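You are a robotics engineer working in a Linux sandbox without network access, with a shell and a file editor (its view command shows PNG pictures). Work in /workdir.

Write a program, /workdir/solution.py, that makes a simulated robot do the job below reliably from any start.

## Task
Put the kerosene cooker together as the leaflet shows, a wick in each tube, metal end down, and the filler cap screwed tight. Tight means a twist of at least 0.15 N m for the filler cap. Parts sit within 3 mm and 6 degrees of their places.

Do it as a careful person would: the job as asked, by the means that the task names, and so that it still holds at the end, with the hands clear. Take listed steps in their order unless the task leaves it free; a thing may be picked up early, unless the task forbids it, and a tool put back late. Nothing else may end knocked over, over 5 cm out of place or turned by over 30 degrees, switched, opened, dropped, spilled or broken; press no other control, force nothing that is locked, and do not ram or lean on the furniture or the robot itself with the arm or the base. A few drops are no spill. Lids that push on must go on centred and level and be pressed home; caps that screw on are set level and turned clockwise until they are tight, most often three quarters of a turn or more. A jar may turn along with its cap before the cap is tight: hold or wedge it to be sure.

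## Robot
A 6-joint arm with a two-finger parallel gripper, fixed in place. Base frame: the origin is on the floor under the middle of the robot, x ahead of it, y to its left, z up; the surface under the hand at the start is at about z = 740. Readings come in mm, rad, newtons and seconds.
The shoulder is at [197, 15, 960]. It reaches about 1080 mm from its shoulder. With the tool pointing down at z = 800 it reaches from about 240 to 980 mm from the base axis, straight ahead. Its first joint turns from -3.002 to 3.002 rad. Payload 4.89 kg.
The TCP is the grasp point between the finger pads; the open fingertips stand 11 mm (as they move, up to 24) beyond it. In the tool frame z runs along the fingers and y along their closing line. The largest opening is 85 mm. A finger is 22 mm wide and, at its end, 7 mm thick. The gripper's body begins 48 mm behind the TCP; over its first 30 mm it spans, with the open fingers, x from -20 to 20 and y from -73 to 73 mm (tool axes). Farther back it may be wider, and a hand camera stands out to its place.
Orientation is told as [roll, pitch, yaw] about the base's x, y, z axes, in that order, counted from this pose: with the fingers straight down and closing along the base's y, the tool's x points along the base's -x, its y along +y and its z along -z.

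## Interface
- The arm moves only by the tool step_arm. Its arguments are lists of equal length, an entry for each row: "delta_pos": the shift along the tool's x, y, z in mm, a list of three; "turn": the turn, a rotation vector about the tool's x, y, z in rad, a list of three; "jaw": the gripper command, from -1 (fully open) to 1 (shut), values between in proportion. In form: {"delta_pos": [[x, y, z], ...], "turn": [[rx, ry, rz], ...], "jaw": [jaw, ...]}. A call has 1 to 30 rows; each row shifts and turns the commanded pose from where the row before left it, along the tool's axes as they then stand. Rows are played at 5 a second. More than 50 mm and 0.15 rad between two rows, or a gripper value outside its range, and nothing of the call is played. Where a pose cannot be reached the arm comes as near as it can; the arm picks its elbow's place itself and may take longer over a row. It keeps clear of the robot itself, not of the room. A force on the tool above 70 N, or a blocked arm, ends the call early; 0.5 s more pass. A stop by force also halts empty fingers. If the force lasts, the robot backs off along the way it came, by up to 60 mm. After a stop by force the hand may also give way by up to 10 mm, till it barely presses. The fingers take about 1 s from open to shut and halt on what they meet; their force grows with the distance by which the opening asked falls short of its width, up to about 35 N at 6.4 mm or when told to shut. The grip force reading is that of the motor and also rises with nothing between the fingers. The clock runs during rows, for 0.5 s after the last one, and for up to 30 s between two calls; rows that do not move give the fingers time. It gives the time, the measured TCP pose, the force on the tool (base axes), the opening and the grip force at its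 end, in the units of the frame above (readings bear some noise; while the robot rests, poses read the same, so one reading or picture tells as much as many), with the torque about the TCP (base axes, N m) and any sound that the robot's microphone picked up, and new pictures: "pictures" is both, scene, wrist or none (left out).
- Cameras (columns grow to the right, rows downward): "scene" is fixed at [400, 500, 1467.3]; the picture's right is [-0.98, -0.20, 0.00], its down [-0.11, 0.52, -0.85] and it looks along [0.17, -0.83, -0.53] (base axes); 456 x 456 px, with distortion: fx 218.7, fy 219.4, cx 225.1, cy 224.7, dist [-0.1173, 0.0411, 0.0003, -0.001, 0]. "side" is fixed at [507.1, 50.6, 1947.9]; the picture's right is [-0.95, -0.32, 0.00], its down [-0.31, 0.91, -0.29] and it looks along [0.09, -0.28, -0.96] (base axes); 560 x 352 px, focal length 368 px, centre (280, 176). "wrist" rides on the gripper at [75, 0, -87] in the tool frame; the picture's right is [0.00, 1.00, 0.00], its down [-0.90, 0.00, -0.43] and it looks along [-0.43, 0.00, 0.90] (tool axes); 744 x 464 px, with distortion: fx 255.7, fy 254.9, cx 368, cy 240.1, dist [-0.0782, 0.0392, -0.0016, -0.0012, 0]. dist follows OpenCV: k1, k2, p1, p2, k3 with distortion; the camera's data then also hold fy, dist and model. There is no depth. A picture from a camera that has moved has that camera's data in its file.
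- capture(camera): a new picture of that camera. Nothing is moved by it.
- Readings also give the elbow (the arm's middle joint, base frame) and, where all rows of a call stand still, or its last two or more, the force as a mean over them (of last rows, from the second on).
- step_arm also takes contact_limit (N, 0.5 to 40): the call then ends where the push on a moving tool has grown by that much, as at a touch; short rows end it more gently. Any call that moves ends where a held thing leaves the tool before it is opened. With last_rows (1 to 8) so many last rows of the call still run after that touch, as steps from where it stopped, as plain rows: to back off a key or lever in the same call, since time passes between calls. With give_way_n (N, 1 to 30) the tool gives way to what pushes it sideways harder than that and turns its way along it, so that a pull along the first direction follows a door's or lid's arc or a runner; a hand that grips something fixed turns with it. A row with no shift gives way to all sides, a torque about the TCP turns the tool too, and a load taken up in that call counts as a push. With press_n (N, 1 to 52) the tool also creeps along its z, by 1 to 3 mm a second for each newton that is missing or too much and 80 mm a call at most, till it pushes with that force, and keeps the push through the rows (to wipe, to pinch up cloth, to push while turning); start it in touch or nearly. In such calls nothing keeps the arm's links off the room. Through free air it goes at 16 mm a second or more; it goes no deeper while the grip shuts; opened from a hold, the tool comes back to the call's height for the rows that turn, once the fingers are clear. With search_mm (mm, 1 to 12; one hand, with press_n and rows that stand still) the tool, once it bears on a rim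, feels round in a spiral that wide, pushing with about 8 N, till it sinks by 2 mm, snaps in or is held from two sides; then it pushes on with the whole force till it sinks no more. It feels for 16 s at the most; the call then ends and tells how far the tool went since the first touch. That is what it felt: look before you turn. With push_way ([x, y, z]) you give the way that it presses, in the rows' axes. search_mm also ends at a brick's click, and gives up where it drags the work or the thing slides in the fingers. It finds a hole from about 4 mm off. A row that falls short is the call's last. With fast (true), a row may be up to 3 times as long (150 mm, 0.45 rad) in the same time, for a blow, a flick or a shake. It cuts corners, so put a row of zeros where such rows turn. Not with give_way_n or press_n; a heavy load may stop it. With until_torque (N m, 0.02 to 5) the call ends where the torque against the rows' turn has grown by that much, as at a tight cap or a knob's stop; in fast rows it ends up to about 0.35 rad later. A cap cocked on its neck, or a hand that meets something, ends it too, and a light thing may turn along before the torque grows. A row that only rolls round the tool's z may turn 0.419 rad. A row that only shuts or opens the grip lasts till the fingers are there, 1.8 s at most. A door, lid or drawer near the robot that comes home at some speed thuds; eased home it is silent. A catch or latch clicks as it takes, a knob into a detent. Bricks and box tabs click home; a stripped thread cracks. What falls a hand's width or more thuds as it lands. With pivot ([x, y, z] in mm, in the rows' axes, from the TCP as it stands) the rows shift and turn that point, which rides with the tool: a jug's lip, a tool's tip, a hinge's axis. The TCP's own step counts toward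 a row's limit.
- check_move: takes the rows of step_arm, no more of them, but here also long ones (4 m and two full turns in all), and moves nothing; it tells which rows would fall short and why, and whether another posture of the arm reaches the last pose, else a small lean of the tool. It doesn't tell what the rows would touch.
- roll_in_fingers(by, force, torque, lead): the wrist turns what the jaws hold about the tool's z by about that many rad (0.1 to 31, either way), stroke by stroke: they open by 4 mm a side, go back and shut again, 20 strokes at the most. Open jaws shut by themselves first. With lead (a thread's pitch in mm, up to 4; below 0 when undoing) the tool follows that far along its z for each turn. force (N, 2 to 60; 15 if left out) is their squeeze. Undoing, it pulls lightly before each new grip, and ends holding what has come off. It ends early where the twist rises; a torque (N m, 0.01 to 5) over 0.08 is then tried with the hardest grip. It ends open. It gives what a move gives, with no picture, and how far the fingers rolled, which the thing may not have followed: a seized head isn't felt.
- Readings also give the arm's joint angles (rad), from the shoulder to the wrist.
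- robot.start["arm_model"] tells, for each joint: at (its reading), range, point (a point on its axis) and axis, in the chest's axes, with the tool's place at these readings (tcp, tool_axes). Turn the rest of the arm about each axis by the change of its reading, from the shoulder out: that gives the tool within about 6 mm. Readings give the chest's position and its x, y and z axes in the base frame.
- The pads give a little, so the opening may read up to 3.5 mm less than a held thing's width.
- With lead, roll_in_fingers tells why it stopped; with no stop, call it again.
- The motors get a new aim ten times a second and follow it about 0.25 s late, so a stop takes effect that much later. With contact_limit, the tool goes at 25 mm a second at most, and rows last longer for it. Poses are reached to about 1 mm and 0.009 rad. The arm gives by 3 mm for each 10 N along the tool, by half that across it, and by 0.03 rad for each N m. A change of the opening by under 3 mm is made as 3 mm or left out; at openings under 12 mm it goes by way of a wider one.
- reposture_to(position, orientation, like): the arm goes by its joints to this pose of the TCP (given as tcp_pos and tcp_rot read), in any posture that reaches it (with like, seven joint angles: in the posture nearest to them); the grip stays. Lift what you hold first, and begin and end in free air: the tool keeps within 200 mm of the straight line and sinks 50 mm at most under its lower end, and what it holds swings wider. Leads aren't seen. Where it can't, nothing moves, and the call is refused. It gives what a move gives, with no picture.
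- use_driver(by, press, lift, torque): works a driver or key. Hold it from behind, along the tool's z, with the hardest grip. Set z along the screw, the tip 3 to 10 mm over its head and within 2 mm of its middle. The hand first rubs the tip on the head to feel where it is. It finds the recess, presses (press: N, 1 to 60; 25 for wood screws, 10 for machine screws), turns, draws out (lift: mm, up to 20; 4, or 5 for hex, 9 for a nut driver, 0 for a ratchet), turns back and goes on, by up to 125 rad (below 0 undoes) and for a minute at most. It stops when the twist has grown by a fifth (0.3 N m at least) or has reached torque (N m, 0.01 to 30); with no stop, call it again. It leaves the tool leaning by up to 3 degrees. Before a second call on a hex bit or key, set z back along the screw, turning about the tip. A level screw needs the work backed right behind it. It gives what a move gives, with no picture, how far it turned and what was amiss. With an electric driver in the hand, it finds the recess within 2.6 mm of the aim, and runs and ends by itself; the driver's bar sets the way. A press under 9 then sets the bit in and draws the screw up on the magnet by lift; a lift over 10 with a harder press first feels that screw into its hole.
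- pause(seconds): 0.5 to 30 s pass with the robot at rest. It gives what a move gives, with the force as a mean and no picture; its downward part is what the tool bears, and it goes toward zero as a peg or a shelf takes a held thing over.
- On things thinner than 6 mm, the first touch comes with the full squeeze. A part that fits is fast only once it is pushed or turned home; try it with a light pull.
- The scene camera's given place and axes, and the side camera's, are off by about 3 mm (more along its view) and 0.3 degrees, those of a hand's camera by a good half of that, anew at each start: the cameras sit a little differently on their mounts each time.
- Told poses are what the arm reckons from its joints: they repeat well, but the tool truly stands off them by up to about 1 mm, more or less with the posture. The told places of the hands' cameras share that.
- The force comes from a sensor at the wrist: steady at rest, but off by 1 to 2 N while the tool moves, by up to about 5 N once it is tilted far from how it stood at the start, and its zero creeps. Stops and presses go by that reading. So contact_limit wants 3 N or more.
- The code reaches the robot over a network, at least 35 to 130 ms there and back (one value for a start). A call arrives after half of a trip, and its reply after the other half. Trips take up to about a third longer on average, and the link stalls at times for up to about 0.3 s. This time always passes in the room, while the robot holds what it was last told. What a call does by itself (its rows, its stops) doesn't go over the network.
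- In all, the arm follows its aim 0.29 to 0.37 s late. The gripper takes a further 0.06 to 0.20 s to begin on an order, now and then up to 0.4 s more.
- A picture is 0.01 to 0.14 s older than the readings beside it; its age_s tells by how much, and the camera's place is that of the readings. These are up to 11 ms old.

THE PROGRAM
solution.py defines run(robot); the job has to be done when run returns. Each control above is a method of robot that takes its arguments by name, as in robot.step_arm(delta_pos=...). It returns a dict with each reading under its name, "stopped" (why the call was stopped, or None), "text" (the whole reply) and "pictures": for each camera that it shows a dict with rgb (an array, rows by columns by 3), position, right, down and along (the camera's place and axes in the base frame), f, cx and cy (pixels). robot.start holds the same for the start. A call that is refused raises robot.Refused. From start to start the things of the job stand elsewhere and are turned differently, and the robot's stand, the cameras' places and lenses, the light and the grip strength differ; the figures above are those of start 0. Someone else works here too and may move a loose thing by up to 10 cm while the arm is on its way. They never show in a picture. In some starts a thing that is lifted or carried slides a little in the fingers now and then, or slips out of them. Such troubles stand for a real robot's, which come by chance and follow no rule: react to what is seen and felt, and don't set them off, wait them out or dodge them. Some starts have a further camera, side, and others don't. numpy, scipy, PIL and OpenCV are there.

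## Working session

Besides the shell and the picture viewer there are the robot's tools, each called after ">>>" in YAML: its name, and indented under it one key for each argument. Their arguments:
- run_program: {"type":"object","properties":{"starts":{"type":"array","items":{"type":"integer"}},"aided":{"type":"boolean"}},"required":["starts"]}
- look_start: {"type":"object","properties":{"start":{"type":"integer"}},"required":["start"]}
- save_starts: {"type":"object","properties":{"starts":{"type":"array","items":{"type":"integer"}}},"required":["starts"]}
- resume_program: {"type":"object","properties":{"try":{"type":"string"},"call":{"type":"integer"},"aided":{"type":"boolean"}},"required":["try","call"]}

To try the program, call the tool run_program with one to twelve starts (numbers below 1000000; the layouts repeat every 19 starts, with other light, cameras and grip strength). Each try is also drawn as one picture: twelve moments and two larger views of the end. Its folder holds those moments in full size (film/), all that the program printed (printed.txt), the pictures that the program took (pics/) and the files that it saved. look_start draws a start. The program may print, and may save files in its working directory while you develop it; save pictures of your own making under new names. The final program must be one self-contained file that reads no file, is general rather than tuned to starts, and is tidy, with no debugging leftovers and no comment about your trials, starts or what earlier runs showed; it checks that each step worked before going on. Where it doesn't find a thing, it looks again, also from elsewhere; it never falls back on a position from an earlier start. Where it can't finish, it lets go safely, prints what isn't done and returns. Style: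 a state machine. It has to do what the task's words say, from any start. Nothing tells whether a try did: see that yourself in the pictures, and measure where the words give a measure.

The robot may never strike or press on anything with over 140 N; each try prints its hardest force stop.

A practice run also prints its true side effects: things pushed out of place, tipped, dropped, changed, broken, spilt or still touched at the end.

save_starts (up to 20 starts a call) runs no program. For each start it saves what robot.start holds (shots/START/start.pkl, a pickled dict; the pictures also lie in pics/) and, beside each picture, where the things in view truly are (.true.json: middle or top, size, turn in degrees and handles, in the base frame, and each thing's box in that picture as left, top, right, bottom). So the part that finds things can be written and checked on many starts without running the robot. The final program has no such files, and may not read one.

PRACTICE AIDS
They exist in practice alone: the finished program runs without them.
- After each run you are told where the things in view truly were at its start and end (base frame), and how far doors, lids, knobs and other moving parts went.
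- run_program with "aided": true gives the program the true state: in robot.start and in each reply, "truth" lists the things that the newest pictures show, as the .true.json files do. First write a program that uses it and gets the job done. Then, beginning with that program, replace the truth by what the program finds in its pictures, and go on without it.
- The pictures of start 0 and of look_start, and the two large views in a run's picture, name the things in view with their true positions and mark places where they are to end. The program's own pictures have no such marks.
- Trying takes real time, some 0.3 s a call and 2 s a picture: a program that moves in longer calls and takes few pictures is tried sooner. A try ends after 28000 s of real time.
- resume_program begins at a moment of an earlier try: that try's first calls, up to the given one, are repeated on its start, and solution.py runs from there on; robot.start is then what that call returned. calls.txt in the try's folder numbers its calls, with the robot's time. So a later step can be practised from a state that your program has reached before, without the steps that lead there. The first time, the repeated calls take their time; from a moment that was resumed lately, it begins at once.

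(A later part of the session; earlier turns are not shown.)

```bash
cd /workdir && cat sh.sh; ./sh.sh 024_start137 1 400 170 | grep -n -i -E "shield|!!" | head -60
```

```text
#!/bin/bash
# sh.sh RUN_start from to : compact log
grep -vE " (tank q|lowered|confirm|carry|down|found [a-z ]* at)" runs/$1/log.txt | sed -E 's/ p \[[^]]*\] F \[[^]]*\]//; s/; the commanded.*//; s/ sx [0-9.]*//; s/ +/ /g' | sed -n "${2:-1},${3:-999}p" | cut -c1-${4:-170}
6: 41 104.7 !! the inner sleeve slipped out w 84.0 g 0.1
12: 61 153.2 !! the outer sleeve slipped out w 32.1 g 0.0
21: 90 224.4 choose heat shield cost 354.95 lean 0.0 roll -0.03
25:dropped heat shield by [-8.4 -1.9 0. ]
26: 103 253.7 !! the heat shield slipped out w 32.1 g 0.0
28: 110 267.1 choose heat shield cost 363.68 lean 0.0 roll 0.19
36: 128 317.9 !! the heat shield did not go in w 3.5 g 26.8
41: 137 350.4 !! the heat shield did not go in w 3.5 g 26.0
46: 152 389.6 !! the heat shield did not go in w 3.5 g 26.8
51: 163 424.7 !! the heat shield did not go in w 3.5 g 26.3
56: 173 459.2 !! the heat shield did not go in w 3.5 g 26.5
61: 183 493.5 !! the heat shield did not go in w 3.5 g 26.5
66: 197 516.7 !! the top ring is out of reach w 10.0 g 0.1
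95: 289 721.9 !! the top ring slipped out w 68.9 g 0.1
106: 323 791.3 !! the grate was not where it was seen w 25.7 g 0.0
112: 344 842.6 !! the grate slipped out w 33.5 g 0.1
```

```bash
cd /workdir && cat runs/024_start137/log.txt | sed -E 's/; the commanded.*//; s/ sx [0-9.]*//; s/ +/ /g' | awk '/choose heat shield/{f=1} f' | head -60 | cut -c1-230; cat src/d_parts.py | sed -n 1,140p
```

```text
 90 224.4 choose heat shield cost 354.95 lean 0.0 roll -0.03
 93 234.9 locate q 0.69 n 228 d [-0.4 0.9 -0. ] r [-0. -0. -0.] | true-fit [-1.6 -1.2 0. ] tilt 0 (0.0) z [740.0, 830.0]
 96 240.0 down p [ 368.1 -502.5 834.2] F [-0.3 0.1 0.5] w 24.0 g 0.0 err [ 0.5 -0.2 -0. ]
 97 241.7 shut p [ 367.5 -501.7 834.1] F [-0.3 0. 0.5] w 3.5 g 26.7
 98 243.2 carry cost 354.64 roll -0.06
 ! sound 102 thud
dropped heat shield by [-8.4 -1.9 0. ]
 103 253.7 !! the heat shield slipped out p [ 741. -325.2 1027.8] F [0.2 0.2 0.4] w 32.1 g 0.0
 110 267.1 retake q 0.55 n 524 d [-9.5 -7.1 2.1] r [ 6.9 -9.5 0.4] | true-fit [-1.9 -0.1 0.8] tilt 12 (11.8) z [824.0, 940.0]
 110 267.1 choose heat shield cost 363.68 lean 0.0 roll 0.19
 113 286.4 locate q 0.46 n 177 d [-0.4 2.7 -0.1] r [ 0. -0. -0.] | true-fit [-1.5 -2.8 0.9] tilt 12 (11.8) z [824.0, 940.0]
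 116 291.6 down p [ 710.1 -325.1 916.7] F [-0.4 -0.9 1.2] w 24.0 g 0.0 err [-0.1 0.1 0.3]
 117 293.3 shut p [ 710.1 -325.1 916.3] F [-0.4 -1. 1.2] w 4.1 g 26.1
 118 294.8 carry cost 354.16 roll -0.06
 121 299.2 in hand q 0.84 n 190 d [-1.3 0.8 -2.5] r [ 0.3 -1.9 0.3] | true-fit [-1.3 -2.1 -0.6] tilt 1 (1.7) z [933.0, 1027.0]
 121 299.2 tank q 0.48 n 421 d [-0.3 -0.6 0. ] r [-0. -0. -0.2] | true-fit [-1.5 -1.1 -0.5] tilt 0 (0.0) z [740.0, 843.0]
 123 301.1 in hand q 0.86 n 189 d [ 0.2 -0. -0.4] r [ 0. 0.1 -0. ] | true-fit [-0.8 -2. -0.8] tilt 0 (0.3) z [923.0, 1015.0]
 123 301.1 tank q 0.51 n 437 d [-0. 0.1 -0. ] r [-0. -0. -0.] | true-fit [-1.5 -1.2 -0.5] tilt 0 (0.0) z [740.0, 843.0]
 125 304.4 lowered p [ 751.5 -327.3 1006.9] F [-0.2 -0.3 0.9] w 4.1 g 26.0 off [ 0.2 0.4 81.3]
 126 305.8 lowered p [ 751.5 -327.6 1006.8] F [ 0.2 -0.5 0.8] w 4.1 g 26.6 off [ 0.5 0.4 81.4]
 ! call 127 step_arm stopped in row 3: it sank and bears again, or is held from two sides
 127 317.9 searched p [ 748.3 -328.9 940. ] F [ 0.2 -0.1 0.7] w 3.5 g 26.8 off [-2.2 -3.4 13.9] text stopped in row 3: it sank and bears again, or is held from two sides
 128 317.9 in hand q 0.87 n 135 d [ 1.5 -0.4 0. ] r [ 0.2 1.1 -0. ] | true-fit [-1.6 -1.6 -1. ] tilt 2 (1.7) z [845.0, 941.0]
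 128 317.9 tank q 0.40 n 415 d [ 0.4 0.3 -0. ] r [-0. 0. 0.2] | true-fit [-1.9 -1.5 -0.5] tilt 0 (0.0) z [740.0, 843.0]
 128 317.9 confirm p [ 748.3 -328.9 940. ] F [ 0.2 -0.1 0.7] w 3.5 g 26.8 off [-3.8 -4.2 14. ] tilt 1.66
 128 317.9 !! the heat shield did not go in p [ 748.3 -328.9 940. ] F [ 0.2 -0.1 0.7] w 3.5 g 26.8
 130 321.6 in hand q 0.88 n 188 d [-0.1 0.5 0.8] r [-0.2 0.2 -0.1] | true-fit [-1.1 -2.5 -0.8] tilt 2 (1.8) z [929.0, 1024.0]
 130 321.6 tank q 0.51 n 441 d [-0.2 -0.5 0. ] r [-0. 0. -0.2] | true-fit [-1.6 -1. -0.5] tilt 0 (0.0) z [740.0, 843.0]
 132 323.4 in hand q 0.87 n 186 d [ 0.2 -0.4 -0.5] r [ 0.2 -0. 0.1] | true-fit [-1.4 -1.5 -1.1] tilt 0 (0.3) z [923.0, 1014.0]
 132 323.4 tank q 0.54 n 417 d [-0.2 0.2 -0. ] r [-0. -0. 0.] | true-fit [-1.4 -1.1 -0.5] tilt 0 (0.0) z [740.0, 843.0]
 134 331.7 lowered p [ 750.3 -326.9 940.1] F [ 0.1 -0.5 0.7] w 3.5 g 26.3 off [-0.2 -0.2 14.2]
 135 333.1 lowered p [ 750.3 -327.3 939.8] F [ 0. -0.3 1.4] w 3.5 g 26.9 off [ 0.6 -0.9 13.6]
 136 350.4 searched p [ 749.5 -332.8 938.6] F [-0.5 -0.5 6.1] w 3.5 g 26.0 off [ 1.5 -5.8 12.5] text 
 137 350.4 in hand q 0.77 n 132 d [ 0.2 0.1 -0.1] r [-0.1 -0. 0. ] | true-fit [-1.4 -1.7 -0.6] tilt 0 (0.1) z [846.0, 937.0]
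 137 350.4 tank q 0.41 n 452 d [-0.1 0. -0. ] r [-0. -0. -0.1] | true-fit [-1.3 -1.2 -0.5] tilt 0 (0.0) z [740.0, 843.0]
 137 350.4 confirm p [ 749.5 -332.8 938.6] F [-0.5 -0.5 6.1] w 3.5 g 26.0 off [ 1.4 -5.7 12.6] tilt 0.11
 137 350.4 !! the heat shield did not go in p [ 749.5 -332.8 938.6] F [-0.5 -0.5 6.1] w 3.5 g 26.0
 139 354.1 in hand q 0.92 n 186 d [-0.6 0.2 -0.4] r [-0. -0. 0.2] | true-fit [-1.1 -1.7 -0.8] tilt 0 (0.1) z [929.0, 1020.0]
 139 354.1 tank q 0.51 n 416 d [ 0.3 -0. 0. ] r [-0. 0. 0.1] | true-fit [-1.7 -1.1 -0.5] tilt 0 (0.0) z [740.0, 843.0]
 144 359.3 in hand q 0.90 n 187 d [ 0.3 -0.4 0.2] r [ 0.1 0.1 -0.1] | true-fit [-1.2 -1.7 -1.5] tilt 0 (0.1) z [923.0, 1014.0]
 144 359.3 tank q 0.48 n 411 d [-0.2 -0.2 0. ] r [-0. 0. 0.] | true-fit [-1.5 -0.9 -0.5] tilt 0 (0.0) z [740.0, 843.0]
 149 370.9 lowered p [ 750.4 -326.6 940.5] F [-0.8 -0.8 1.2] w 3.5 g 26.2 off [-0.8 0.2 15. ]
 150 372.3 lowered p [ 750.3 -326.6 940.3] F [-0.5 -0.7 1.3] w 3.5 g 26.7 off [-0.9 0.1 14.8]
 151 389.6 searched p [ 745.3 -324.5 939. ] F [ 0.8 -1.9 7.1] w 3.5 g 26.8 off [-6.9 -0.7 13.5] text 
 152 389.6 in hand q 0.86 n 139 d [-0.2 0.2 -0. ] r [ 0. -0.1 0. ] | true-fit [-1.3 -1.2 -0.5] tilt 0 (0.4) z [847.0, 938.0]
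 152 389.6 tank q 0.47 n 403 d [-0. 0.2 -0. ] r [ 0. 0. -0.1] | true-fit [-1.5 -1.1 -0.5] tilt 0 (0.0) z [740.0, 843.0]
 152 389.6 confirm p [ 745.3 -324.5 939. ] F [ 0.8 -1.9 7.1] w 3.5 g 26.8 off [-6.6 -0.6 13.5] tilt 0.37
 152 389.6 !! the heat shield did not go in p [ 745.3 -324.5 939. ] F [ 0.8 -1.9 7.1] w 3.5 g 26.8
 154 393.3 in hand q 0.90 n 186 d [ 0. -0.2 -0. ] r [-0. 0.2 0. ] | true-fit [-0.8 -1.5 -0.7] tilt 0 (0.3) z [928.0, 1019.0]
 154 393.3 tank q 0.57 n 446 d [ 0.3 -0. -0. ] r [-0. 0. 0.2] | true-fit [-1.8 -1.1 -0.5] tilt 0 (0.0) z [740.0, 843.0]
 157 396.3 in hand q 0.88 n 186 d [ 0.4 0.1 -0.4] r [-0.1 0. -0.1] | true-fit [-0.6 -1.3 -1.8] tilt 0 (0.2) z [922.0, 1013.0]
 157 396.3 tank q 0.59 n 432 d [0.1 0.4 0. ] r [-0. 0. 0.] | true-fit [-1.8 -1.5 -0.5] tilt 0 (0.0) z [740.0, 843.0]
 160 406.0 lowered p [ 749.2 -324.2 934.4] F [ 0.1 -0.3 -0.8] w 3.5 g 27.1 off [-3.6 1. 9.2]
 161 407.4 lowered p [ 748.9 -324.2 933.6] F [-0.1 -0.6 1.3] w 3.5 g 26.6 off [-3.2 1.1 8.6]
 162 424.7 searched p [ 745. -321.7 933.9] F [-0.1 -2.2 5.3] w 3.5 g 26.3 off [-6.2 0.9 8.7] text 
 163 424.7 in hand q 0.84 n 139 d [-1. -0.2 0.4] r [ 0. -0.7 0. ] | true-fit [-1.3 -1.1 -1.3] tilt 0 (0.6) z [842.0, 933.0]
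 163 424.7 tank q 0.54 n 396 d [-0.4 -0.1 0. ] r [-0. -0. -0.2] | true-fit [-1.5 -1.3 -0.5] tilt 0 (0.0) z [740.0, 843.0]
 163 424.7 confirm p [ 745. -321.7 933.9] F [-0.1 -2.2 5.3] w 3.5 g 26.3 off [-5.1 1. 8.3] tilt 0.61
 163 424.7 !! the heat shield did not go in p [ 745. -321.7 933.9] F [-0.1 -2.2 5.3] w 3.5 g 26.3
 165 428.6 in hand q 0.88 n 187 d [ 0.3 0.4 -0.4] r [-0.1 0.2 -0. ] | true-fit [-1. -2.2 -1.7] tilt 0 (0.4) z [929.0, 1020.0]
# ---------------------------------------------------------------- the parts

TABLE = 740.0
TUBES = [36 * heading(np.radians(30 + 60 * k)) + 96 * Z for k in range(6)]
SOCKETS = [100 * heading(np.radians(60 + 120 * k)) + 75 * Z for k in range(3)]
NECK = np.array([98.0, 0.0, 100.0])
RING_HOLES = [100 * heading(np.radians(60 + 120 * k)) for k in range(3)]
ROUND = 36
SIDE = np.pi / 2


def tank_outline(sketch):
    sketch.rim(121.5, 48.5, -REDDER, side=-1)
    sketch.rim(66, 95, REDDER)
    sketch.rim(10.2, 0, LIGHTER, at=NECK)
    sketch.rim(13.5, 0, ANY, side=-1, at=NECK)
    for socket in SOCKETS:
        sketch.rim(6.9, 0, X, at=socket)
    for tube in TUBES:
        sketch.rim(8, 0.5, -YELLOWER, at=tube)
        sketch.rim(5.55, -0.3, Y, at=tube)


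def strainer_outline(sketch):
    sketch.rim(12.8, 29, ANY, side=-1)
    sketch.rim(12.9, 27.2, -YELLOWER, side=1)
    sketch.rim(7.9, 29, ANY)


def cap_outline(sketch):
    sketch.rim(16.4, 17, -YELLOWER, side=-1)
    sketch.rim(16.1, 17, ANY, side=1)
    sketch.rim(16.9, 0.3, -YELLOWER, side=1)
    sketch.flanks(17.1, 2, 14, -YELLOWER)


def wick_outline(sketch):
    sketch.rim(4.9, 62, -Z, side=-1)
    sketch.rim(4.9, 62, ANY, side=1)
    sketch.rim(4.9, 12.5, -LIGHTER, side=1)
    sketch.flanks(4.8, 14, 60, ANY)


def inner_outline(sketch):
    sketch.rim(28, 80.2, ANY, side=-1)
    sketch.rim(28, 78.7, ANY, side=1)


def outer_outline(sketch):
    sketch.rim(48.9, 80, ANY)
    sketch.rim(46.6, 80, LIGHTER)
    sketch.rim(46.6, 0.3, ANY, side=-1)
    sketch.flanks(49, 4, 70, ANY)


def shield_outline(sketch):
    sketch.rim(63.8, 89.7, ANY)
    sketch.rim(61.6, 90, ANY, side=1)
    sketch.rim(64, 0, ANY, side=1)
    sketch.rim(61.4, 0.5, ANY, side=-1)


def leg_outline(sketch):
    sketch.rim(6.8, 142.3, ANY)
    sketch.rim(6.5, 142, ANY, side=1, count=50)
    sketch.rim(11.9, 19.5, ANY)
    sketch.flanks(6.5, 32, 138, ANY)


def ring_outline(sketch):
    sketch.rim(68, 3, REDDER, side=1)
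    sketch.rim(68, 1, REDDER, side=-1)
    sketch.rim(117.2, 18, -REDDER, side=-1)
    sketch.rim(117.2, 0, -REDDER, side=1)
    for hole in RING_HOLES:
        sketch.rim(5, 3, REDDER, at=hole)


def grate_outline(sketch):
    for radius, tint, top_side in ((67, X, -1), (60, ANY, 1)):
        sketch.rim(radius, 10.6, tint, side=top_side)
        sketch.rim(radius, 0, tint, side=-top_side)
    for k in range(4):
        along, across = heading(k * np.pi / 2), heading((k + 1) * np.pi / 2)
        for z, side in ((28, -1), (11.5, 1)):
            for sign in (-1, 1):
                face = z * Z + sign * 3.5 * across
                sketch.line(face + 28 * along, face + 54 * along, sign * across, X, side)
                sketch.line(face + 72 * along, face + 85 * along, sign * across, X, side)
            for sign, radius in ((-1, 25.5), (1, 87.7)):
                end = z * Z + radius * along
                sketch.line(end - 2 * across, end + 2 * across, sign * along, X, side)


def block_outline(length, width, height):
    def outline(sketch):
        for out, along, reach, span in ((X, Y, length, width), (Y, X, width, length)):
            for sign in (-1, 1):
                for z, side in ((height, -1), (0, 1)):
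                    middle = sign * reach / 2 * out + z * Z
                    sketch.line(middle - (span / 2 - 2) * along, middle + (span / 2 - 2) * along,
                                sign * out, -YELLOWER, side)
    return outline


def cylinders(*pieces):
    """The outline of a part that lies on its side or stands on its head."""
    def outline(sketch):
        for piece in pieces:
            sketch.cylinder(*piece)
    return outline


def open_below(view, kind, pose, blockers):
    """Votes on whether a hollow part is the right way round: its top is plain, its inside mottled."""
    for z, end in ((0, -1), (kind.height, 1)):
        if end * unit(view.camera.p - pose.at(z * Z)) @ pose.R[:, 2] > 0.08:
            grey = view.shades(pose.at(shifts(0.75 * kind.radius, 1.5) + z * Z), blockers).mean(1)
            if len(grey):
                yield end * (0.12 - grey.std() / grey.mean()) / 0.06


def steel_below(view, kind, pose, blockers):
    """Votes on whether a wick is the right way round: its metal end is bluer than its middle."""
    near = kind.radius * heading(bearing(pose.local(view.camera.p)))
    foot, middle, head = (view.shades(pose.at(near + np.arange(z, z + 7)[:, None] * Z), blockers)
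                          for z in (3, 28, 52))
    for rgb, sign in ((foot, 1), (head, -1)):
        if len(rgb) and len(middle):
            yield sign * ((unit(middle.mean(0)) - unit(rgb.mean(0))) @ YELLOWER - 0.025) / 0.025


@dataclass(eq=False)
class Kind:
    """What is known of a kind of part: its looks and bulk, how to hold it, where it goes."""
    name: str
    outline: object
    drums: list
    turns: int = ROUND          # the turns about its axis in which it looks the same
    likeness: float = 0.16      # the least evidence on which a search takes something for it
```

```bash
cd /workdir && cat src/b_arm.py; cat dev.py dev_seat.py off.py
```

```text
# ---------------------------------------------------------------- arm and hand

FULL_OPENING = 85.0
CAMERA_IN_TOOL = np.array([75.0, 0.0, -87.0])
POSITION_STEP, ANGLE_STEP = 1.0, 0.009
STILL = (np.zeros(3), np.zeros(3))

# The distance from shoulder to wrist, the angles of the first and last joint, points on the wrist.
Posture = namedtuple("Posture", "span first roll wrist")


def tip_reach(opening):
    """How far the fingertips stand beyond the TCP."""
    return 24.2 - 13.2 * (max(opening - 10, 0) / 75) ** 2.2


def hand_boxes(opening):
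    """The fingers, their links and the palm as boxes in the tool frame."""
    half, tip = opening / 2, tip_reach(opening)
    right = [((-11, half, tip - 14), (11, half + 8, tip)),
             ((-11, half, tip - 38), (11, half + 13, tip - 14)),
             ((-15, half, tip - 58), (15, half + 31, tip - 38)),
             ((-20, 0, -85), (20, max(half + 31, 62), tip - 58))]
    left = [((a[0], -b[1], a[2]), (b[0], -a[1], b[2])) for a, b in right]
    palm = [((-38, -45, -200), (38, 45, -66))]
    return [(np.array(a, float), np.array(b, float)) for a, b in right + left + palm]


def hand_points(opening):
    """Points on the hand and its camera, in the tool frame."""
    camera = (np.array([40.0, -32, -125]), np.array([100.0, 32, -70]))
    clouds = []
    for low, high in hand_boxes(opening) + [camera]:
        axes = [np.linspace(a, b, int((b - a) / 13) + 2) for a, b in zip(low, high)]
        cloud = np.stack(np.meshgrid(*axes), -1).reshape(-1, 3)
        clouds.append(cloud[np.isclose(cloud, low).any(1) | np.isclose(cloud, high).any(1)])
    return np.vstack(clouds)


class Arm:
    """Moves the tool to absolute poses and keeps the newest readings."""

    def __init__(self, robot):
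        self.robot = robot
        self.let_slip = False
        self._read(robot.start)
        self.aim = self.pose
        self.opening = self.width if self.reply["grasp_force"] < 10 else 0.0
        self._measure_links(robot.start["arm_model"], robot.start["chest position"])

    def _measure_links(self, model, chest):
        joints, across = np.array(model["point"]), np.array(model["axis"][1])
        self.hub = joints[0] + chest
        self.offset = abs((joints[6] - joints[0]) @ across)
        self.length = sum(np.linalg.norm(np.cross(joints[b] - joints[a], across))
                          for a, b in ((1, 3), (3, 4)))
        self.wrist_link = np.linalg.norm(joints[6] - joints[5]) / np.sqrt(2)
        self.tool_link = np.linalg.norm(np.cross(model["tcp"] - joints[5], model["axis"][5]))
        self.roll_range = model["range"][6][1]

    def _read(self, reply):
        self.reply = reply
        self.pose = Pose(reply["tcp_pos"],
                         Rotation.from_euler("xyz", reply["tcp_rot"]).as_matrix() @ TOOL_DOWN)
        self.width = reply["grip_width"]
        self.force = np.array(reply["ft_force"], float)
        self.torque = np.array(reply["torque"], float)
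        self.stopped = reply["stopped"] or next((key for key in reply if "out of reach" in key), "")
        self.let_slip |= "left the tool" in self.stopped

    def posture(self, pose):
        along = pose.R[:, 2]
        wrist = pose.p - self.tool_link * along - self.hub
        first = bearing(wrist) - np.arcsin(min(1, self.offset / np.hypot(*wrist[:2])))
        across = heading(first + np.pi / 2)
        link = unit(np.cross(across, along))
        span = wrist + self.wrist_link * link - self.offset * across
        roll = np.arctan2(along @ np.cross(link, pose.R[:, 0]), link @ pose.R[:, 0])
        return Posture(np.linalg.norm(span), first, roll, [self.hub + span + k * across for k in (-25, 30, 85, 134)])

    def reaches(self, pose, spare=8.0, roll_spare=0.15):
        span, first, roll, _ = self.posture(pose)
        return 250 < span < self.length - spare and abs(first) < 1.8 and abs(roll) < self.roll_range - roll_spare

    def outward(self, p):
        """The yaw at which the last joint is in the middle of its range, for a place."""
        return bearing(p - self.hub) - np.arcsin(min(1, self.offset / apart(p, self.hub)))

    def play(self, rows, **options):
        """Plays rows of (shift, turn) in tool axes; False if they were stopped."""
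        jaw = float(np.clip(1 - 2 * self.opening / FULL_OPENING, -1, 1))
        for first in range(0, len(rows), 30):
            batch = rows[first:first + 30]
            self._read(self.robot.step_arm(delta_pos=[list(map(float, row[0])) for row in batch],
                                           turn=[list(map(float, row[1])) for row in batch],
                                           jaw=[jaw] * len(batch), **options))
            for shift, spin in batch:
                self.aim = self.aim * Pose(shift, turn(spin))
            if self.stopped or "press_n" in options or "give_way_n" in options:
                self.aim = self.pose
            if self.stopped:
                return False
        return True

    def line(self, start, goal, step=40.0, angle=0.13):
        """Poses along the straight line, rolling the way that the last joint can go."""
        roll = self.posture(start).roll - self.posture(goal).roll
        tip = swing(start.R[:, 2], goal.R[:, 2])
        spin = turn_vector((tip @ start.R).T @ goal.R)[2]
        spin -= 2 * np.pi * np.round((spin + roll) / (2 * np.pi))
        tip = turn_vector(tip)
        count = int(max(1, np.ceil(np.linalg.norm(goal.p - start.p) / step),
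                        np.ceil(np.hypot(spin, np.linalg.norm(tip)) / angle)))
        return [Pose(start.p + t * (goal.p - start.p), turn(t * tip) @ start.R @ turn(Z * t * spin))
                for t in np.linspace(0, 1, count + 1)[1:]]

    def move(self, *goals, step=40.0, angle=0.13, rest=1, **options):
        poses = [self.aim]
        for goal in goals:
            poses += self.line(poses[-1], goal, step, angle)
        steps = [a.inv() * b for a, b in zip(poses, poses[1:])]
        return self.play([(s.p, turn_vector(s.R)) for s in steps] + [STILL] * rest, **options)

    def settle(self, goal, point=(0, 0, 0)):
        """Brings a point of the tool to the motors' nearest step to where goal has it."""
        point = np.array(point, float)
        for _ in range(3):
            spin = turn_vector(goal.R @ self.pose.R.T)
            spin = np.round(spin / ANGLE_STEP / 1.3) * ANGLE_STEP
            shift = goal.at(point) - self.pose.p - turn(spin) @ self.pose.R @ point
            shift = np.round(shift / POSITION_STEP / 1.15) * POSITION_STEP
            if not (shift[:2].any() or spin.any() or abs(shift[2]) > 1):
                break
            if np.linalg.norm(shift) > 20 or np.linalg.norm(spin) > 0.1:
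                return False
            aim = self.aim
            if not self.play([(aim.R.T @ shift, aim.R.T @ spin), STILL]):
                return False
            self.aim = goal
        return True

    def feel(self, shift, limit=4.0, step=4.0):
        """Moves by a shift in base axes until something pushes back; True if it did."""
        return not self.move(self.aim.shifted(shift), step=step, rest=0, contact_limit=limit)

    def feel_round(self):
        """Presses down and feels in a spiral for the hole that the held part has missed."""
        self.play([STILL] * 3, press_n=8, search_mm=5, push_way=list(self.pose.R.T @ -Z))

    def grip(self, opening):
        self.opening, self.let_slip = opening, False
        self.play([STILL] * 2)

    def roll(self, **options):
        """Turns what is between the fingers, stroke by stroke; tells by how much."""
        self._read(self.robot.roll_in_fingers(**options))
        self.aim = self.pose
        return abs(self.reply["fingers rolled"])

    def picture(self):
        return self.robot.capture(camera="wrist")["pictures"]["wrist"]




import pickle, os, time, builtins
np.set_printoptions(precision=1, suppress=True, linewidth=200)
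NAMES = {'stove tank': TANK, 'fuel strainer': STRAINER, 'filler cap': CAP, 'stove wick': WICK, 'inner burner sleeve': INNER,
         'outer burner sleeve': OUTER, 'heat shield': SHIELD, 'stove leg': LEG, 'top ring': RING, 'pot grate': GRATE, 'wick holder': WICK_HOLDER, 'leg holder': LEG_HOLDER}
KINDS = {k.name: k for k in NAMES.values()}
LOG = []
def note(*a):
    if not LOG: LOG.append(open('log.txt', 'w'))
    LOG[0].write(' '.join(map(str, a)) + '\n'); LOG[0].flush()
class Spy:
    def __init__(s, robot): s.r = robot; s.start = robot.start; s.n = 0; s.truth = robot.start.get('truth', []); s.t = 0; s.Refused = getattr(robot, 'Refused', Exception)
    def __getattr__(s, k):
        def f(**kw):
            r = getattr(s.r, k)(**kw); s.n += 1; s.t = r.get('time_s', s.t)
            if k == 'capture': s.truth = r.get('truth', [])
            if r.get('stopped') and 'force on the tool changed' not in r['stopped'] and 'torque asked' not in r['stopped']: note('   ! call', s.n, k, r['stopped'][:110])
            for key in r:
                if 'out of reach' in key: note('   ! call', s.n, key[:90], str(r[key])[:100])
                if 'sound' in key or 'heard' in key: note('   ! sound', s.n, r[key])
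            return r
        return f
class Dev(Job):
    def __init__(s, robot):
        s.spy = Spy(robot); Job.__init__(s, s.spy); s.records = []
    def look(s):
        import sys
        v = Job.look(s); a = s.arm
        s.records.append(dict(n=s.spy.n, by=sys._getframe(1).f_code.co_name, pic=s.pic, tool=(a.pose.p, a.pose.R), width=a.width, truth=s.spy.truth, state=s.dump()))
        return v
    def dump(s):
        P = lambda p: None if p is None else (p.p.copy(), p.R.copy())
        T = s.bench.things; I = lambda t: T.index(t) if t in T else None
        return dict(things=[(t.kind.name, P(t.pose), P(t.seat), I(t.base)) for t in T], mount=P(s.mount), to_do=[k.name for k in s.to_do], table=TABLE,
                    part=I(s.part), grip=P(s.grip), held=P(s.held), seat=P(s.seat), rest=P(s.rest), turning=s.turning, ground=s.bench.ground, misses=s.misses, tight=s.tight)
    def restore(s, d):
        P = lambda p: None if p is None else Pose(*p)
        T = s.bench.things = [Thing(KINDS[n], P(p)) for n, p, _, _ in d['things']]
        for t, (n, p, seat, base) in zip(T, d['things']):
            if base is not None: t.put_on(T[base], P(seat)); t.pose = P(p)
            if n == 'tank': s.bench.tank = t
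        for k in ('mount', 'grip', 'held', 'seat', 'rest'): setattr(s, k, P(d.get(k)))
        s.turning = d.get('turning', False); s.bench.ground = d.get('ground')
        if s.bench.ground is None and T: s.bench.mark_ground()
        s.to_do = [KINDS[n] for n in d['to_do']]; s.misses = d['misses']; s.tight = d.get('tight', False)
        s.part = None if d['part'] is None else T[d['part']]
    def nearest(s, thing, pose=None):
        c = (pose or thing.pose).at(thing.kind.height / 2 * Z)
        L = [t for t in s.spy.truth if NAMES.get(t['name']) is thing.kind]
        return min(L, key=lambda t: np.linalg.norm(t['centre'] - c)) if L else None
    def log(s, tag, fit=None, thing=None, frame=None, **kw):
        a = s.arm; out = f'{s.spy.n:4d} {s.spy.t:6.1f} {tag}'
        if fit is not None:
            R = frame.R if frame else np.eye(3)
            out += f' q {fit.quality:.2f} n {fit.count} sx {fit.spread[0]:.1f} d {(fit.pose.p - thing.pose.p) @ R} r {np.degrees(turn_vector(fit.pose.R @ thing.pose.R.T)) @ R}'
            t = s.nearest(thing, fit.pose)
            if t: out += f" | true-fit {t['centre'] - fit.pose.at(thing.kind.height / 2 * Z)} tilt {t['tilt']} ({np.degrees(fit.pose.tilt):.1f}) z {t['foot_top_z']}"
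        elif not tag.startswith(('choose', 'carry', 'found')):
            out += f" p {a.pose.p} F {a.force} w {a.width} g {a.reply['grasp_force']}"
        for k, v in kw.items(): out += f' {k} {np.round(v, 2) if not isinstance(v, (str, bool)) else v}'
        note(out)
    def save(s):
        for r in s.records: r['pic'] = {k: v for k, v in r['pic'].items() if k != 'rgb'}
        pickle.dump(s.records, open('records.pkl', 'wb'))
_picture = Arm.picture
def _keep(arm):
    Dev.pic = _picture(arm); return Dev.pic
Arm.picture = _keep
def run(robot):
    j = Dev(robot)
    try: j.run()
    finally: j.save()


class Seat(Dev):
    """Practice only: lets the larger parts fall once over their seats."""
    ORDER = [INNER, OUTER, SHIELD, LEG, LEG, LEG, RING, GRATE]
    def __init__(s, robot):
        Dev.__init__(s, robot); s.to_do = list(s.ORDER); s.fallen = [LEG]
        s.rng = np.random.default_rng(int(abs(s.arm.pose.p[0]) * 977) % 100000)
    def aim(s):
        arm, kind = s.arm, s.part.kind
        if kind in s.fallen: return Dev.aim(s)
        s.fallen.append(kind)
        by = s.rng.uniform(4, 9 if kind in (INNER, OUTER, SHIELD) else 20) * heading(np.array(s.rng.uniform(0, 6.28)))
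        arm.move(arm.aim.shifted(by)); arm.grip(kind.opening + 8); arm.play([STILL] * 5); arm.let_slip = True
        note('dropped', kind.name, 'by', by)
        return s.interrupted()
def run(robot):
    j = Seat(robot)
    try: j.run()
    finally: j.save()
# offline replay of Job's vision methods on run-013+ records (needs ./build.sh dev.py)
import sys, glob; sys.path.insert(0, '/workdir')
from solution import *
import solution
solution.note = lambda *a: None
class Stub:
    start = pickle.load(open('/workdir/shots/0/start.pkl', 'rb'))
def records(run):
    R = pickle.load(open(f'/workdir/runs/{run}/records.pkl', 'rb'))
    files = [f for f in sorted(glob.glob(f'/workdir/runs/{run}/pics/*_wrist.png'), key=lambda f: int(f.split('/')[-1].split('_')[0])) if not f.endswith('/000_wrist.png')]
    for r, f in zip(R, files): r['file'] = f; r['run'] = run
    return R
def runs(*pre): return [p.split('/')[-1] for k in pre for p in sorted(glob.glob(f'/workdir/runs/{k}*')) if os.path.exists(p + '/records.pkl')]
def at(r):
    """A job in the record's state (table error taken out) and the record's view."""
    j = Dev(Stub()); j.restore(r['state']); j.spy.truth = r['truth']; dz = TABLE - r['state']['table']
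    j.log = lambda *a, **k: j.logged.append((a, k)); j.logged = []
    j.arm.pose = j.arm.aim = Pose(*r['tool']); j.arm.width = r['width']
    j.mount = j.mount.shifted(-dz * np.array([0, -0.43, 0.9]))
    for t in j.bench.things:
        if not t.base:
            U, _, V = np.linalg.svd(t.pose.R); t.place(Pose([*t.pose.p[:2], TABLE if t.pose.tilt < .3 and t.pose.p[2] < 750 else t.pose.p[2] + dz], U @ V))
    if j.held:
        j.held = j.held.shifted(j.arm.pose.R.T @ Z * dz); j.part.pose = j.arm.pose * j.held
    pic = dict(r['pic'], rgb=cv2.imread(r['file'])[..., ::-1].copy())
    return j, View(pic, j.mount, j.arm.pose, r['width'])
def err(j, thing, pose=None):
    pose = pose or thing.pose; t = j.nearest(thing, pose)
    return None if t is None else np.array(t['centre']) - pose.at(TRUE_H.get(thing.kind, thing.kind.height) / 2 * Z)
TRUE_H = {INNER: 84, CAP: 17, GRATE: 29}
def draw(view, items, scale=2, box=None, gain=1.3):
    im = (255 * (view.rgb[..., ::-1] / 255) ** (1 / gain)).astype(np.uint8); im = cv2.resize(im, None, fx=scale, fy=scale, interpolation=cv2.INTER_CUBIC)
    for thing, pose, blockers in items:
        e = Edges(view, thing, pose, blockers)
        if len(e.uv):
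            off, w = e.search(1.5)
            for uv, o, k in zip(e.uv, off, w):
                cv2.circle(im, tuple(((uv + .5) * scale).astype(int)), 1, (0, 255, 0) if k > .5 and abs(o) < .9 else (255, 0, 255), -1)
    if box: im = im[max(int(box[1] * scale), 0):int(box[3] * scale), max(int(box[0] * scale), 0):int(box[2] * scale)]
    return im
def sheet(ims, cols, out='/tmp/a.png'):
    h = max(i.shape[0] for i in ims); w = max(i.shape[1] for i in ims)
    ims = [cv2.copyMakeBorder(i, 0, h - i.shape[0], 0, w - i.shape[1], 0) for i in ims]
    while len(ims) % cols: ims.append(np.zeros_like(ims[0]))
    cv2.imwrite(out, np.vstack([np.hstack(ims[i:i + cols]) for i in range(0, len(ims), cols)]))
def first_aims(*pre):
    for run in runs(*pre):
        R = records(run)
        for p, r in zip(R, R[1:]):
            if r['by'] == 'aim' and (p['state']['held'] is None or p['by'] == 'look_from'): yield r
```

```bash
cd /workdir && cat runs/024_start137/log.txt | sed -E 's/; the commanded.*//; s/ sx [0-9.]*//; s/ +/ /g' | head -32 | cut -c1-200; echo ......;  cat runs/024_start137/log.txt | sed -E 's/; the commanded.*//; s/ sx [0-9.]*//; s/ +/ /g' | awk '/^ ?183 .*!!/{f=1} f' | head -12 | cut -c1-200; sed -n 140,312p src/d_parts.py
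```

```text
 27 54.1 calibrate q 0.92 n 2615 d [4.2 2. 0. ] r [0. 0. 0.] | true-fit [-1.8 -1.1 -0.5] tilt 0 (0.1) z [740.0, 843.0]
 27 54.1 found top ring at [1063.8 -32.8 740. ]
 27 54.1 found wick holder at [813.6 49.2 740. ]
 27 54.1 found leg holder at [974.9 157.5 740. ]
 27 54.1 found heat shield at [ 427. -481.7 740. ]
 27 54.1 found grate at [ 598.1 -621.9 740. ]
 27 54.1 found outer sleeve at [ 486.7 -304.6 740. ]
 27 54.1 found inner sleeve at [ 554.7 -204.6 740. ]
 27 54.1 found filler cap at [ 644.9 -457.3 740. ]
 27 54.1 found strainer at [ 600.8 -135.2 740. ]
 27 54.1 choose inner sleeve cost 0.02 lean 0.0 roll 0.05
 30 82.8 locate q 0.92 n 70 d [-0.1 -0.2 0. ] r [-0. -0. 0.] | true-fit [-1.6 -1.2 1.9] tilt 0 (0.0) z [740.0, 824.0]
 34 89.1 down p [ 554.2 -205.7 818.3] F [ 0.3 -0.4 0.4] w 76.4 g 0.0 err [-0.4 -0.9 0.6]
 35 91.5 shut p [ 554.2 -205.6 818.5] F [ 0.1 -0.1 0.8] w 55.6 g 29.5
 36 93.0 carry cost 0.01 roll 0.03
dropped inner sleeve by [-4.2 -4.3 0. ]
 41 104.7 !! the inner sleeve slipped out p [ 778.7 -278.1 949.8] F [-0.1 -0.1 0.1] w 84.0 g 0.1
 48 118.0 retake q 0.79 n 210 d [-1. 1.9 -0. ] r [1.6 0.6 0. ] | true-fit [-1.2 -2. 2. ] tilt 0 (1.7) z [835.0, 919.0]
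 48 118.0 choose outer sleeve cost 313.33 lean 0.0 roll 0.07
 51 134.2 locate q 0.64 n 286 d [-0.5 0.8 -0. ] r [-0. 0. 0.] | true-fit [-1.2 -1.1 0. ] tilt 0 (0.0) z [740.0, 820.0]
 54 139.9 down p [ 445.4 -327.4 814.3] F [-0.5 -0.4 0.8] w 24.0 g 0.2 err [ 0.6 0.3 -0.9]
 55 141.6 shut p [ 445.4 -327.4 814.3] F [-0.4 0.1 0.8] w 4.1 g 26.7
 56 143.1 carry cost 318.7 roll -0.03
dropped outer sleeve by [-3.3 4.2 0. ]
 61 153.2 !! the outer sleeve slipped out p [ 754.9 -307.4 1006.7] F [ 0.2 -0.1 0.1] w 32.1 g 0.0
 68 166.8 retake q 0.72 n 789 d [-4.9 -3.2 4.6] r [ 3. -4. -0.2] | true-fit [-1.1 -1.8 -0.5] tilt 5 (5.0) z [833.0, 925.0]
 68 166.8 choose outer sleeve cost 501.86 lean 0.0 roll 0.28
 71 193.4 locate q 0.65 n 248 d [-0.1 0.3 0.1] r [-0. 0. -0.] | true-fit [-1. -2.1 -0.5] tilt 5 (5.0) z [833.0, 925.0]
 76 201.3 down p [ 736.1 -307.2 909.9] F [-0.2 -0.3 0.7] w 24.0 g 0.0 err [ 0.3 0.5 -0.6]
 77 203.0 shut p [ 736. -307.3 910. ] F [-0.2 -0.6 0.9] w 4.1 g 26.6
 78 204.5 carry cost 321.42 roll -0.03
 81 208.6 in hand q 0.80 n 215 d [-0.4 0.5 -0.4] r [ 0.3 -0.8 -0. ] | true-fit [-0.8 -2.1 -0.5] tilt 1 (1.0) z [931.0, 1013.0]
......
 183 493.5 !! the heat shield did not go in p [ 745.1 -324.8 934. ] F [ 1.5 -1.5 4.9] w 3.5 g 26.5
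 185 497.4 in hand q 0.88 n 187 d [ 0.1 0.3 -0.2] r [-0.1 0.1 -0. ] | true-fit [-1.5 -1.8 -1.3] tilt 0 (0.2) z [928.0, 1019.0]
 185 497.4 tank q 0.60 n 444 d [-0.1 -0.3 0. ] r [-0. 0. 0.] | true-fit [-1.7 -1.2 -0.5] tilt 0 (0.0) z [740.0, 843.0]
 188 500.5 in hand q 0.91 n 188 d [-0.1 -0.1 -0.1] r [0. 0. 0.] | true-fit [-1.5 -2. -1. ] tilt 0 (0.4) z [921.0, 1013.0]
 188 500.5 tank q 0.64 n 440 d [0. 0. 0.] r [-0. -0. -0.1] | true-fit [-1.7 -1.2 -0.5] tilt 0 (0.0) z [740.0, 843.0]
 193 513.0 lowered p [ 751.6 -328.4 927.1] F [-0.4 0.6 -0.9] w 3.5 g 26.2 off [ 1.6 -0.9 1.9]
 194 513.0 in hand q 0.82 n 128 d [ 0.8 0.6 -0.3] r [-0.5 0.2 -0. ] | true-fit [-1.2 -2. -1.2] tilt 1 (0.7) z [835.0, 927.0]
 194 513.0 tank q 0.55 n 419 d [-0.2 -0.1 0. ] r [-0. 0. -0.1] | true-fit [-1.5 -1.1 -0.5] tilt 0 (0.0) z [740.0, 843.0]
 194 513.0 confirm p [ 751.6 -328.4 927.1] F [-0.4 0.6 -0.9] w 3.5 g 26.2 off [ 1. -0.1 2.2] tilt 0.69
 197 516.7 tank q 0.51 n 664 d [ 0. 0.2 -0. ] r [-0. -0. 0.] | true-fit [-1.5 -1.3 -0.5] tilt 0 (0.0) z [740.0, 843.0]
 197 516.7 check q 0.69 n 158 d [-1. -0.8 1.2] r [-0.1 0.3 -0. ] | true-fit [-0.7 -1.6 -1.2] tilt 0 (0.3) z [835.0, 925.0]
 197 516.7 !! the top ring is out of reach p [ 751.6 -328.7 966.8] F [0.2 0. 0. ] w 10.0 g 0.1
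    likeness: float = 0.16      # the least evidence on which a search takes something for it
    sway: float = 0.0           # how far it may lean where it stands
    tumbles: tuple = ()         # the tilts at which it can come to rest after a fall
    tumbled_outline: object = None
    ends: object = None         # tells its ends apart, where its outline hardly does
    pinch: tuple = ()           # where it is held to be stood up again
    holds: tuple = ()           # (place of the fingertips, yaw of the tool) in its frame
    leans: tuple = (0.0,)       # leans of the tool with which it may be held
    width: float = 0.0          # between the fingers
    opening: float = 0.0        # to take it
    release: float = 0.0        # to let it go
    seats: tuple = ()           # its places in the tank's frame
    entry: float = 0.0          # from this height over its seat on, it may touch something
    guided: float = 0.0         # from this height down, it can only slide home

    @property
    def height(self):
        return max(d[3] for d in self.drums)

    @property
    def radius(self):
        return max(np.linalg.norm(d[0]) + d[1] for d in self.drums)

    @property
    def oblong(self):
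        return self.turns == 2

    def resting(self, tilt, place, yaw):
        """Its pose on the table with its middle over a place and its axis tilted toward a bearing."""
        R = turn(Z * yaw) @ turn(Y * tilt)
        p = place - self.height / 2 * R[:, 2]
        return Pose([*p[:2], TABLE - (self.points() @ R[2]).min()], R)

    def grips(self):
        """Pairs of lean and tool pose in the part's frame."""
        for tips, yaw in self.holds:
            for lean in self.leans:
                axes = pointing(yaw, lean)
                yield lean, Pose(tips - axes[:, 2] * tip_reach(self.width), axes)

    def turning_grips(self, tilt):
        """Grips on the fallen part, each with the tilt at which it can be set down.

        The tool leans one way to take it and the other way to set it down, which gives it
        a quarter turn; an upright tool only moves it to a better place.
        """
        flipped, pinch = tilt > 2.5, np.array(self.pinch, float)
        if flipped:
            pinch[2] = self.height - pinch[2]
        turned = self.tumbles[0] if flipped else 0.0
        ways = [(turned, pointing(yaw, lean)) for yaw, lean in ((0, 0.62 - SIDE), (0, 0.78 - SIDE), (np.pi, 0.62))]
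        if not pinch[1]:
            sways = (0,) if flipped or self.width < 20 else (0, -0.3, 0.3)
            ways += [(tilt, turn(X * sway) @ pointing(yaw, lean))
                     for sway, lean, yaw in product(sways, (0, -0.35, 0.35), (0, np.pi))]
        for new_tilt, axes in ways:
            rests = [self.resting(t, np.zeros(3), 0.0) for t in (tilt, new_tilt)]
            axes = rests[0].R.T @ axes
            tips = (pinch if flipped or new_tilt < tilt else self.height / 2 * Z) + 9 * axes[:, 2]
            for rest in rests:
                lowest = rest.at(tips)[2] - np.abs(rest.R[2] @ axes) @ (11, self.width / 2 + 12, 0)
                tips = tips + max(TABLE + 1.5 - lowest, 0) * rest.R[2]
            yield Pose(tips - axes[:, 2] * tip_reach(self.width), axes), new_tilt

    def points(self):
        """Points on its surface."""
        return np.vstack([np.append(at, z) + radius * heading(np.linspace(0, 6.28, int(radius / 3) + 4))
                          for at, radius, bottom, top, _ in self.drums
                          for z in np.linspace(bottom, top, int((top - bottom) / 25) + 2)])


def either_wall(radius, z):
    return tuple(((0, side * radius, z), 0.0) for side in (-1, 1))


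TANK = Kind("tank", tank_outline,
            [drum(121.5, 0, 48), drum(100, 48, 58), drum(66, 89, 95), drum(26, 95, 103),
             drum(46, 95, 103, 43), drum(61, 95, 103, 58), drum(13.5, 50, 99.5, at=NECK)]
            + [drum(10, 50, 74.5, at=socket) for socket in SOCKETS], turns=1, likeness=0.04)
STRAINER = Kind("strainer", strainer_outline, [drum(9, 0, 27), drum(13, 27, 29)], tumbles=(1.48, np.pi),
                tumbled_outline=cylinders((8.4, 0, 27, PALER), (12.9, 27, 29, PALER)), pinch=(0, 0, 22),
                holds=(((0, 0, 23), 0.0),), leans=(0.0, 0.3), width=24.4, opening=42, release=36,
                seats=(Pose(NECK - 26 * Z),), entry=26, guided=15)
CAP = Kind("filler cap", cap_outline, [drum(17.2, 0, 16.5)], tumbles=(SIDE, np.pi),
           tumbled_outline=cylinders((17.1, 0, 16.5, PALER)), ends=open_below, pinch=(0, 0, 8),
           holds=(((0, 0, 5), 0.0),), leans=(0.0, 0.3), width=34.8, opening=52, release=44,
           seats=(Pose(NECK - 5 * Z),), entry=8, guided=4)
WICK = Kind("wick", wick_outline, [drum(5, 0, 62)], sway=0.02, tumbles=(SIDE, np.pi),
            tumbled_outline=cylinders((4.8, 0, 12.5, YELLOWER), (4.9, 12.5, 62, -Z)), ends=steel_below, pinch=(0, 0, 48),
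            holds=(((0, 0, 51), 0.0),), leans=(0.0, 0.2, 0.4, -0.2), width=10, opening=24, release=18,
            seats=tuple(Pose(tube - 41 * Z) for tube in TUBES), entry=41, guided=24)
INNER = Kind("inner sleeve", inner_outline, [drum(28, 0, 80.2)], tumbles=(SIDE, np.pi),
             tumbled_outline=cylinders((27.7, 0, 80.2, ANY)), ends=open_below, pinch=(0, 0, 56),
             holds=(((0, 0, 58), 0.0),), leans=(0.0, 0.3), width=56, opening=76, release=68,
             seats=(Pose(95 * Z),), entry=22, guided=4)
OUTER = Kind("outer sleeve", outer_outline, [drum(49, 0, 80, 46.5)], tumbles=(SIDE,),
             tumbled_outline=cylinders((49, 0, 80, ANY)), pinch=(0, 47.8, 74),
             holds=either_wall(47.8, 51), leans=(0.0, 0.3), width=2.5, opening=24, release=9,
             seats=(Pose(95 * Z),), entry=84, guided=4.5)
SHIELD = Kind("heat shield", shield_outline, [drum(64, 0, 90, 61.5)], tumbles=(SIDE,),
              tumbled_outline=cylinders((64, 0, 90, ANY)), pinch=(0, 62.8, 84),
              holds=either_wall(62.8, 70), leans=(0.0, 0.3), width=2.5, opening=24, release=9,
              seats=(Pose(95 * Z),), entry=84, guided=6)
LEG = Kind("leg", leg_outline, [drum(6.5, 0, 142), drum(11.7, 18, 19.5), drum(4, 142, 156)], sway=0.02,
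           tumbles=(1.61,), tumbled_outline=cylinders((6.5, 0, 18, ANY), (11.8, 18, 21, LIGHTER),
                                                       (6.5, 21, 142, LIGHTER), (4, 142, 150, ANY)), pinch=(0, 0, 84),
           holds=(((0, 0, 108), 0.0),), leans=(0.0, 0.25, 0.5, 0.75), width=13, opening=30, release=24,
           seats=tuple(Pose(socket - 18 * Z) for socket in SOCKETS), entry=18, guided=9)
RING = Kind("top ring", ring_outline, [drum(117.2, 0, 3, 68), drum(117.2, 3, 18, 113)], turns=3, likeness=0.07,
            holds=tuple((92.6 * heading(a) + Z, a + side * np.pi / 2)
                        for a in np.radians([-40, -20, 0, 20, 40]) for side in (-1, 1)),
            width=49.5, opening=60, release=59, seats=(Pose(200 * Z),), entry=15, guided=5)
GRATE = Kind("grate", grate_outline,
             [drum(67, 0, 10.6, 60)] + [drum(3.5, 11, 28, at=r * heading(k * np.pi / 2))
                                        for k in range(4) for r in range(29, 86, 7)], turns=4, likeness=0.05,
             holds=(((36, 0, 10), 0.0), ((36, 0, 10), np.pi)), leans=(0.0, 0.3),
             width=7, opening=26, release=20, seats=(upright(197 * Z, np.pi / 4),), entry=6, guided=3)
WICK_HOLDER = Kind("wick holder", block_outline(200, 45, 26),
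                   [drum(22.5, 0, 26, at=(x, 0)) for x in np.linspace(-77, 77, 8)], turns=2, likeness=0.12)
LEG_HOLDER = Kind("leg holder", block_outline(130, 50, 28),
                  [drum(25, 0, 28, at=(x, 0)) for x in np.linspace(-40, 40, 5)], turns=2, likeness=0.12)
STORES = {WICK_HOLDER: (WICK, [Pose((34 * (k - 2.5), 0, 6)) for k in range(6)]),
          LEG_HOLDER: (LEG, [Pose((45 * (k - 1), 0, 10)) for k in range(3)])}
PLAINEST_FIRST = [TANK, RING, WICK_HOLDER, LEG_HOLDER, SHIELD, GRATE, OUTER, INNER, CAP, STRAINER]
LEAFLET_ORDER = [STRAINER, CAP] + [WICK] * 6 + [INNER, OUTER, SHIELD] + [LEG] * 3 + [RING, GRATE]


class Thing:
    """A part, holder or the tank where it is thought to be, with the parts that it carries."""

    def __init__(self, kind, pose=None):
        self.kind, self.pose = kind, pose or Pose()
        self.base, self.seat, self.riders = None, None, []

    def place(self, pose):
        self.pose = pose
        for rider in self.riders:
            rider.pose = pose * rider.seat

    def put_on(self, base, seat):
        self.base, self.seat, self.pose = base, seat, base.pose * seat
        base.riders.append(self)

    def take_off(self):
        if self.base:
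            self.base.riders.remove(self)
        self.base = self.seat = None

    @property
    def middle(self):
        return self.pose.at(self.kind.height / 2 * Z)

    @property
    def on_table(self):
        return self.pose.p[2] < TABLE + 3

    def edges(self, pose, eye):
        """Rows of (point, along, outward, tint), in its own frame, of the edges that show at a pose."""
        members = [(self.kind, Pose())] + [(rider.kind, rider.seat) for rider in self.riders]
        eye, pieces = pose.local(eye), []
        for kind, seat in members:
            sketch = Sketch(seat.local(eye))
            (pose.tumbled and kind.tumbled_outline or kind.outline)(sketch)
            rows = np.concatenate(sketch.pieces)
            rows[:, :3] = rows[:, :3] @ seat.R.T
            rows[:, 0] += seat.p
            pieces.append(rows)
        rows = np.concatenate(pieces)
        for kind, seat in members:
            rows = rows[~in_drums(seat.local(eye), seat.local(rows[:, 0]), kind.drums)]
        return rows
```

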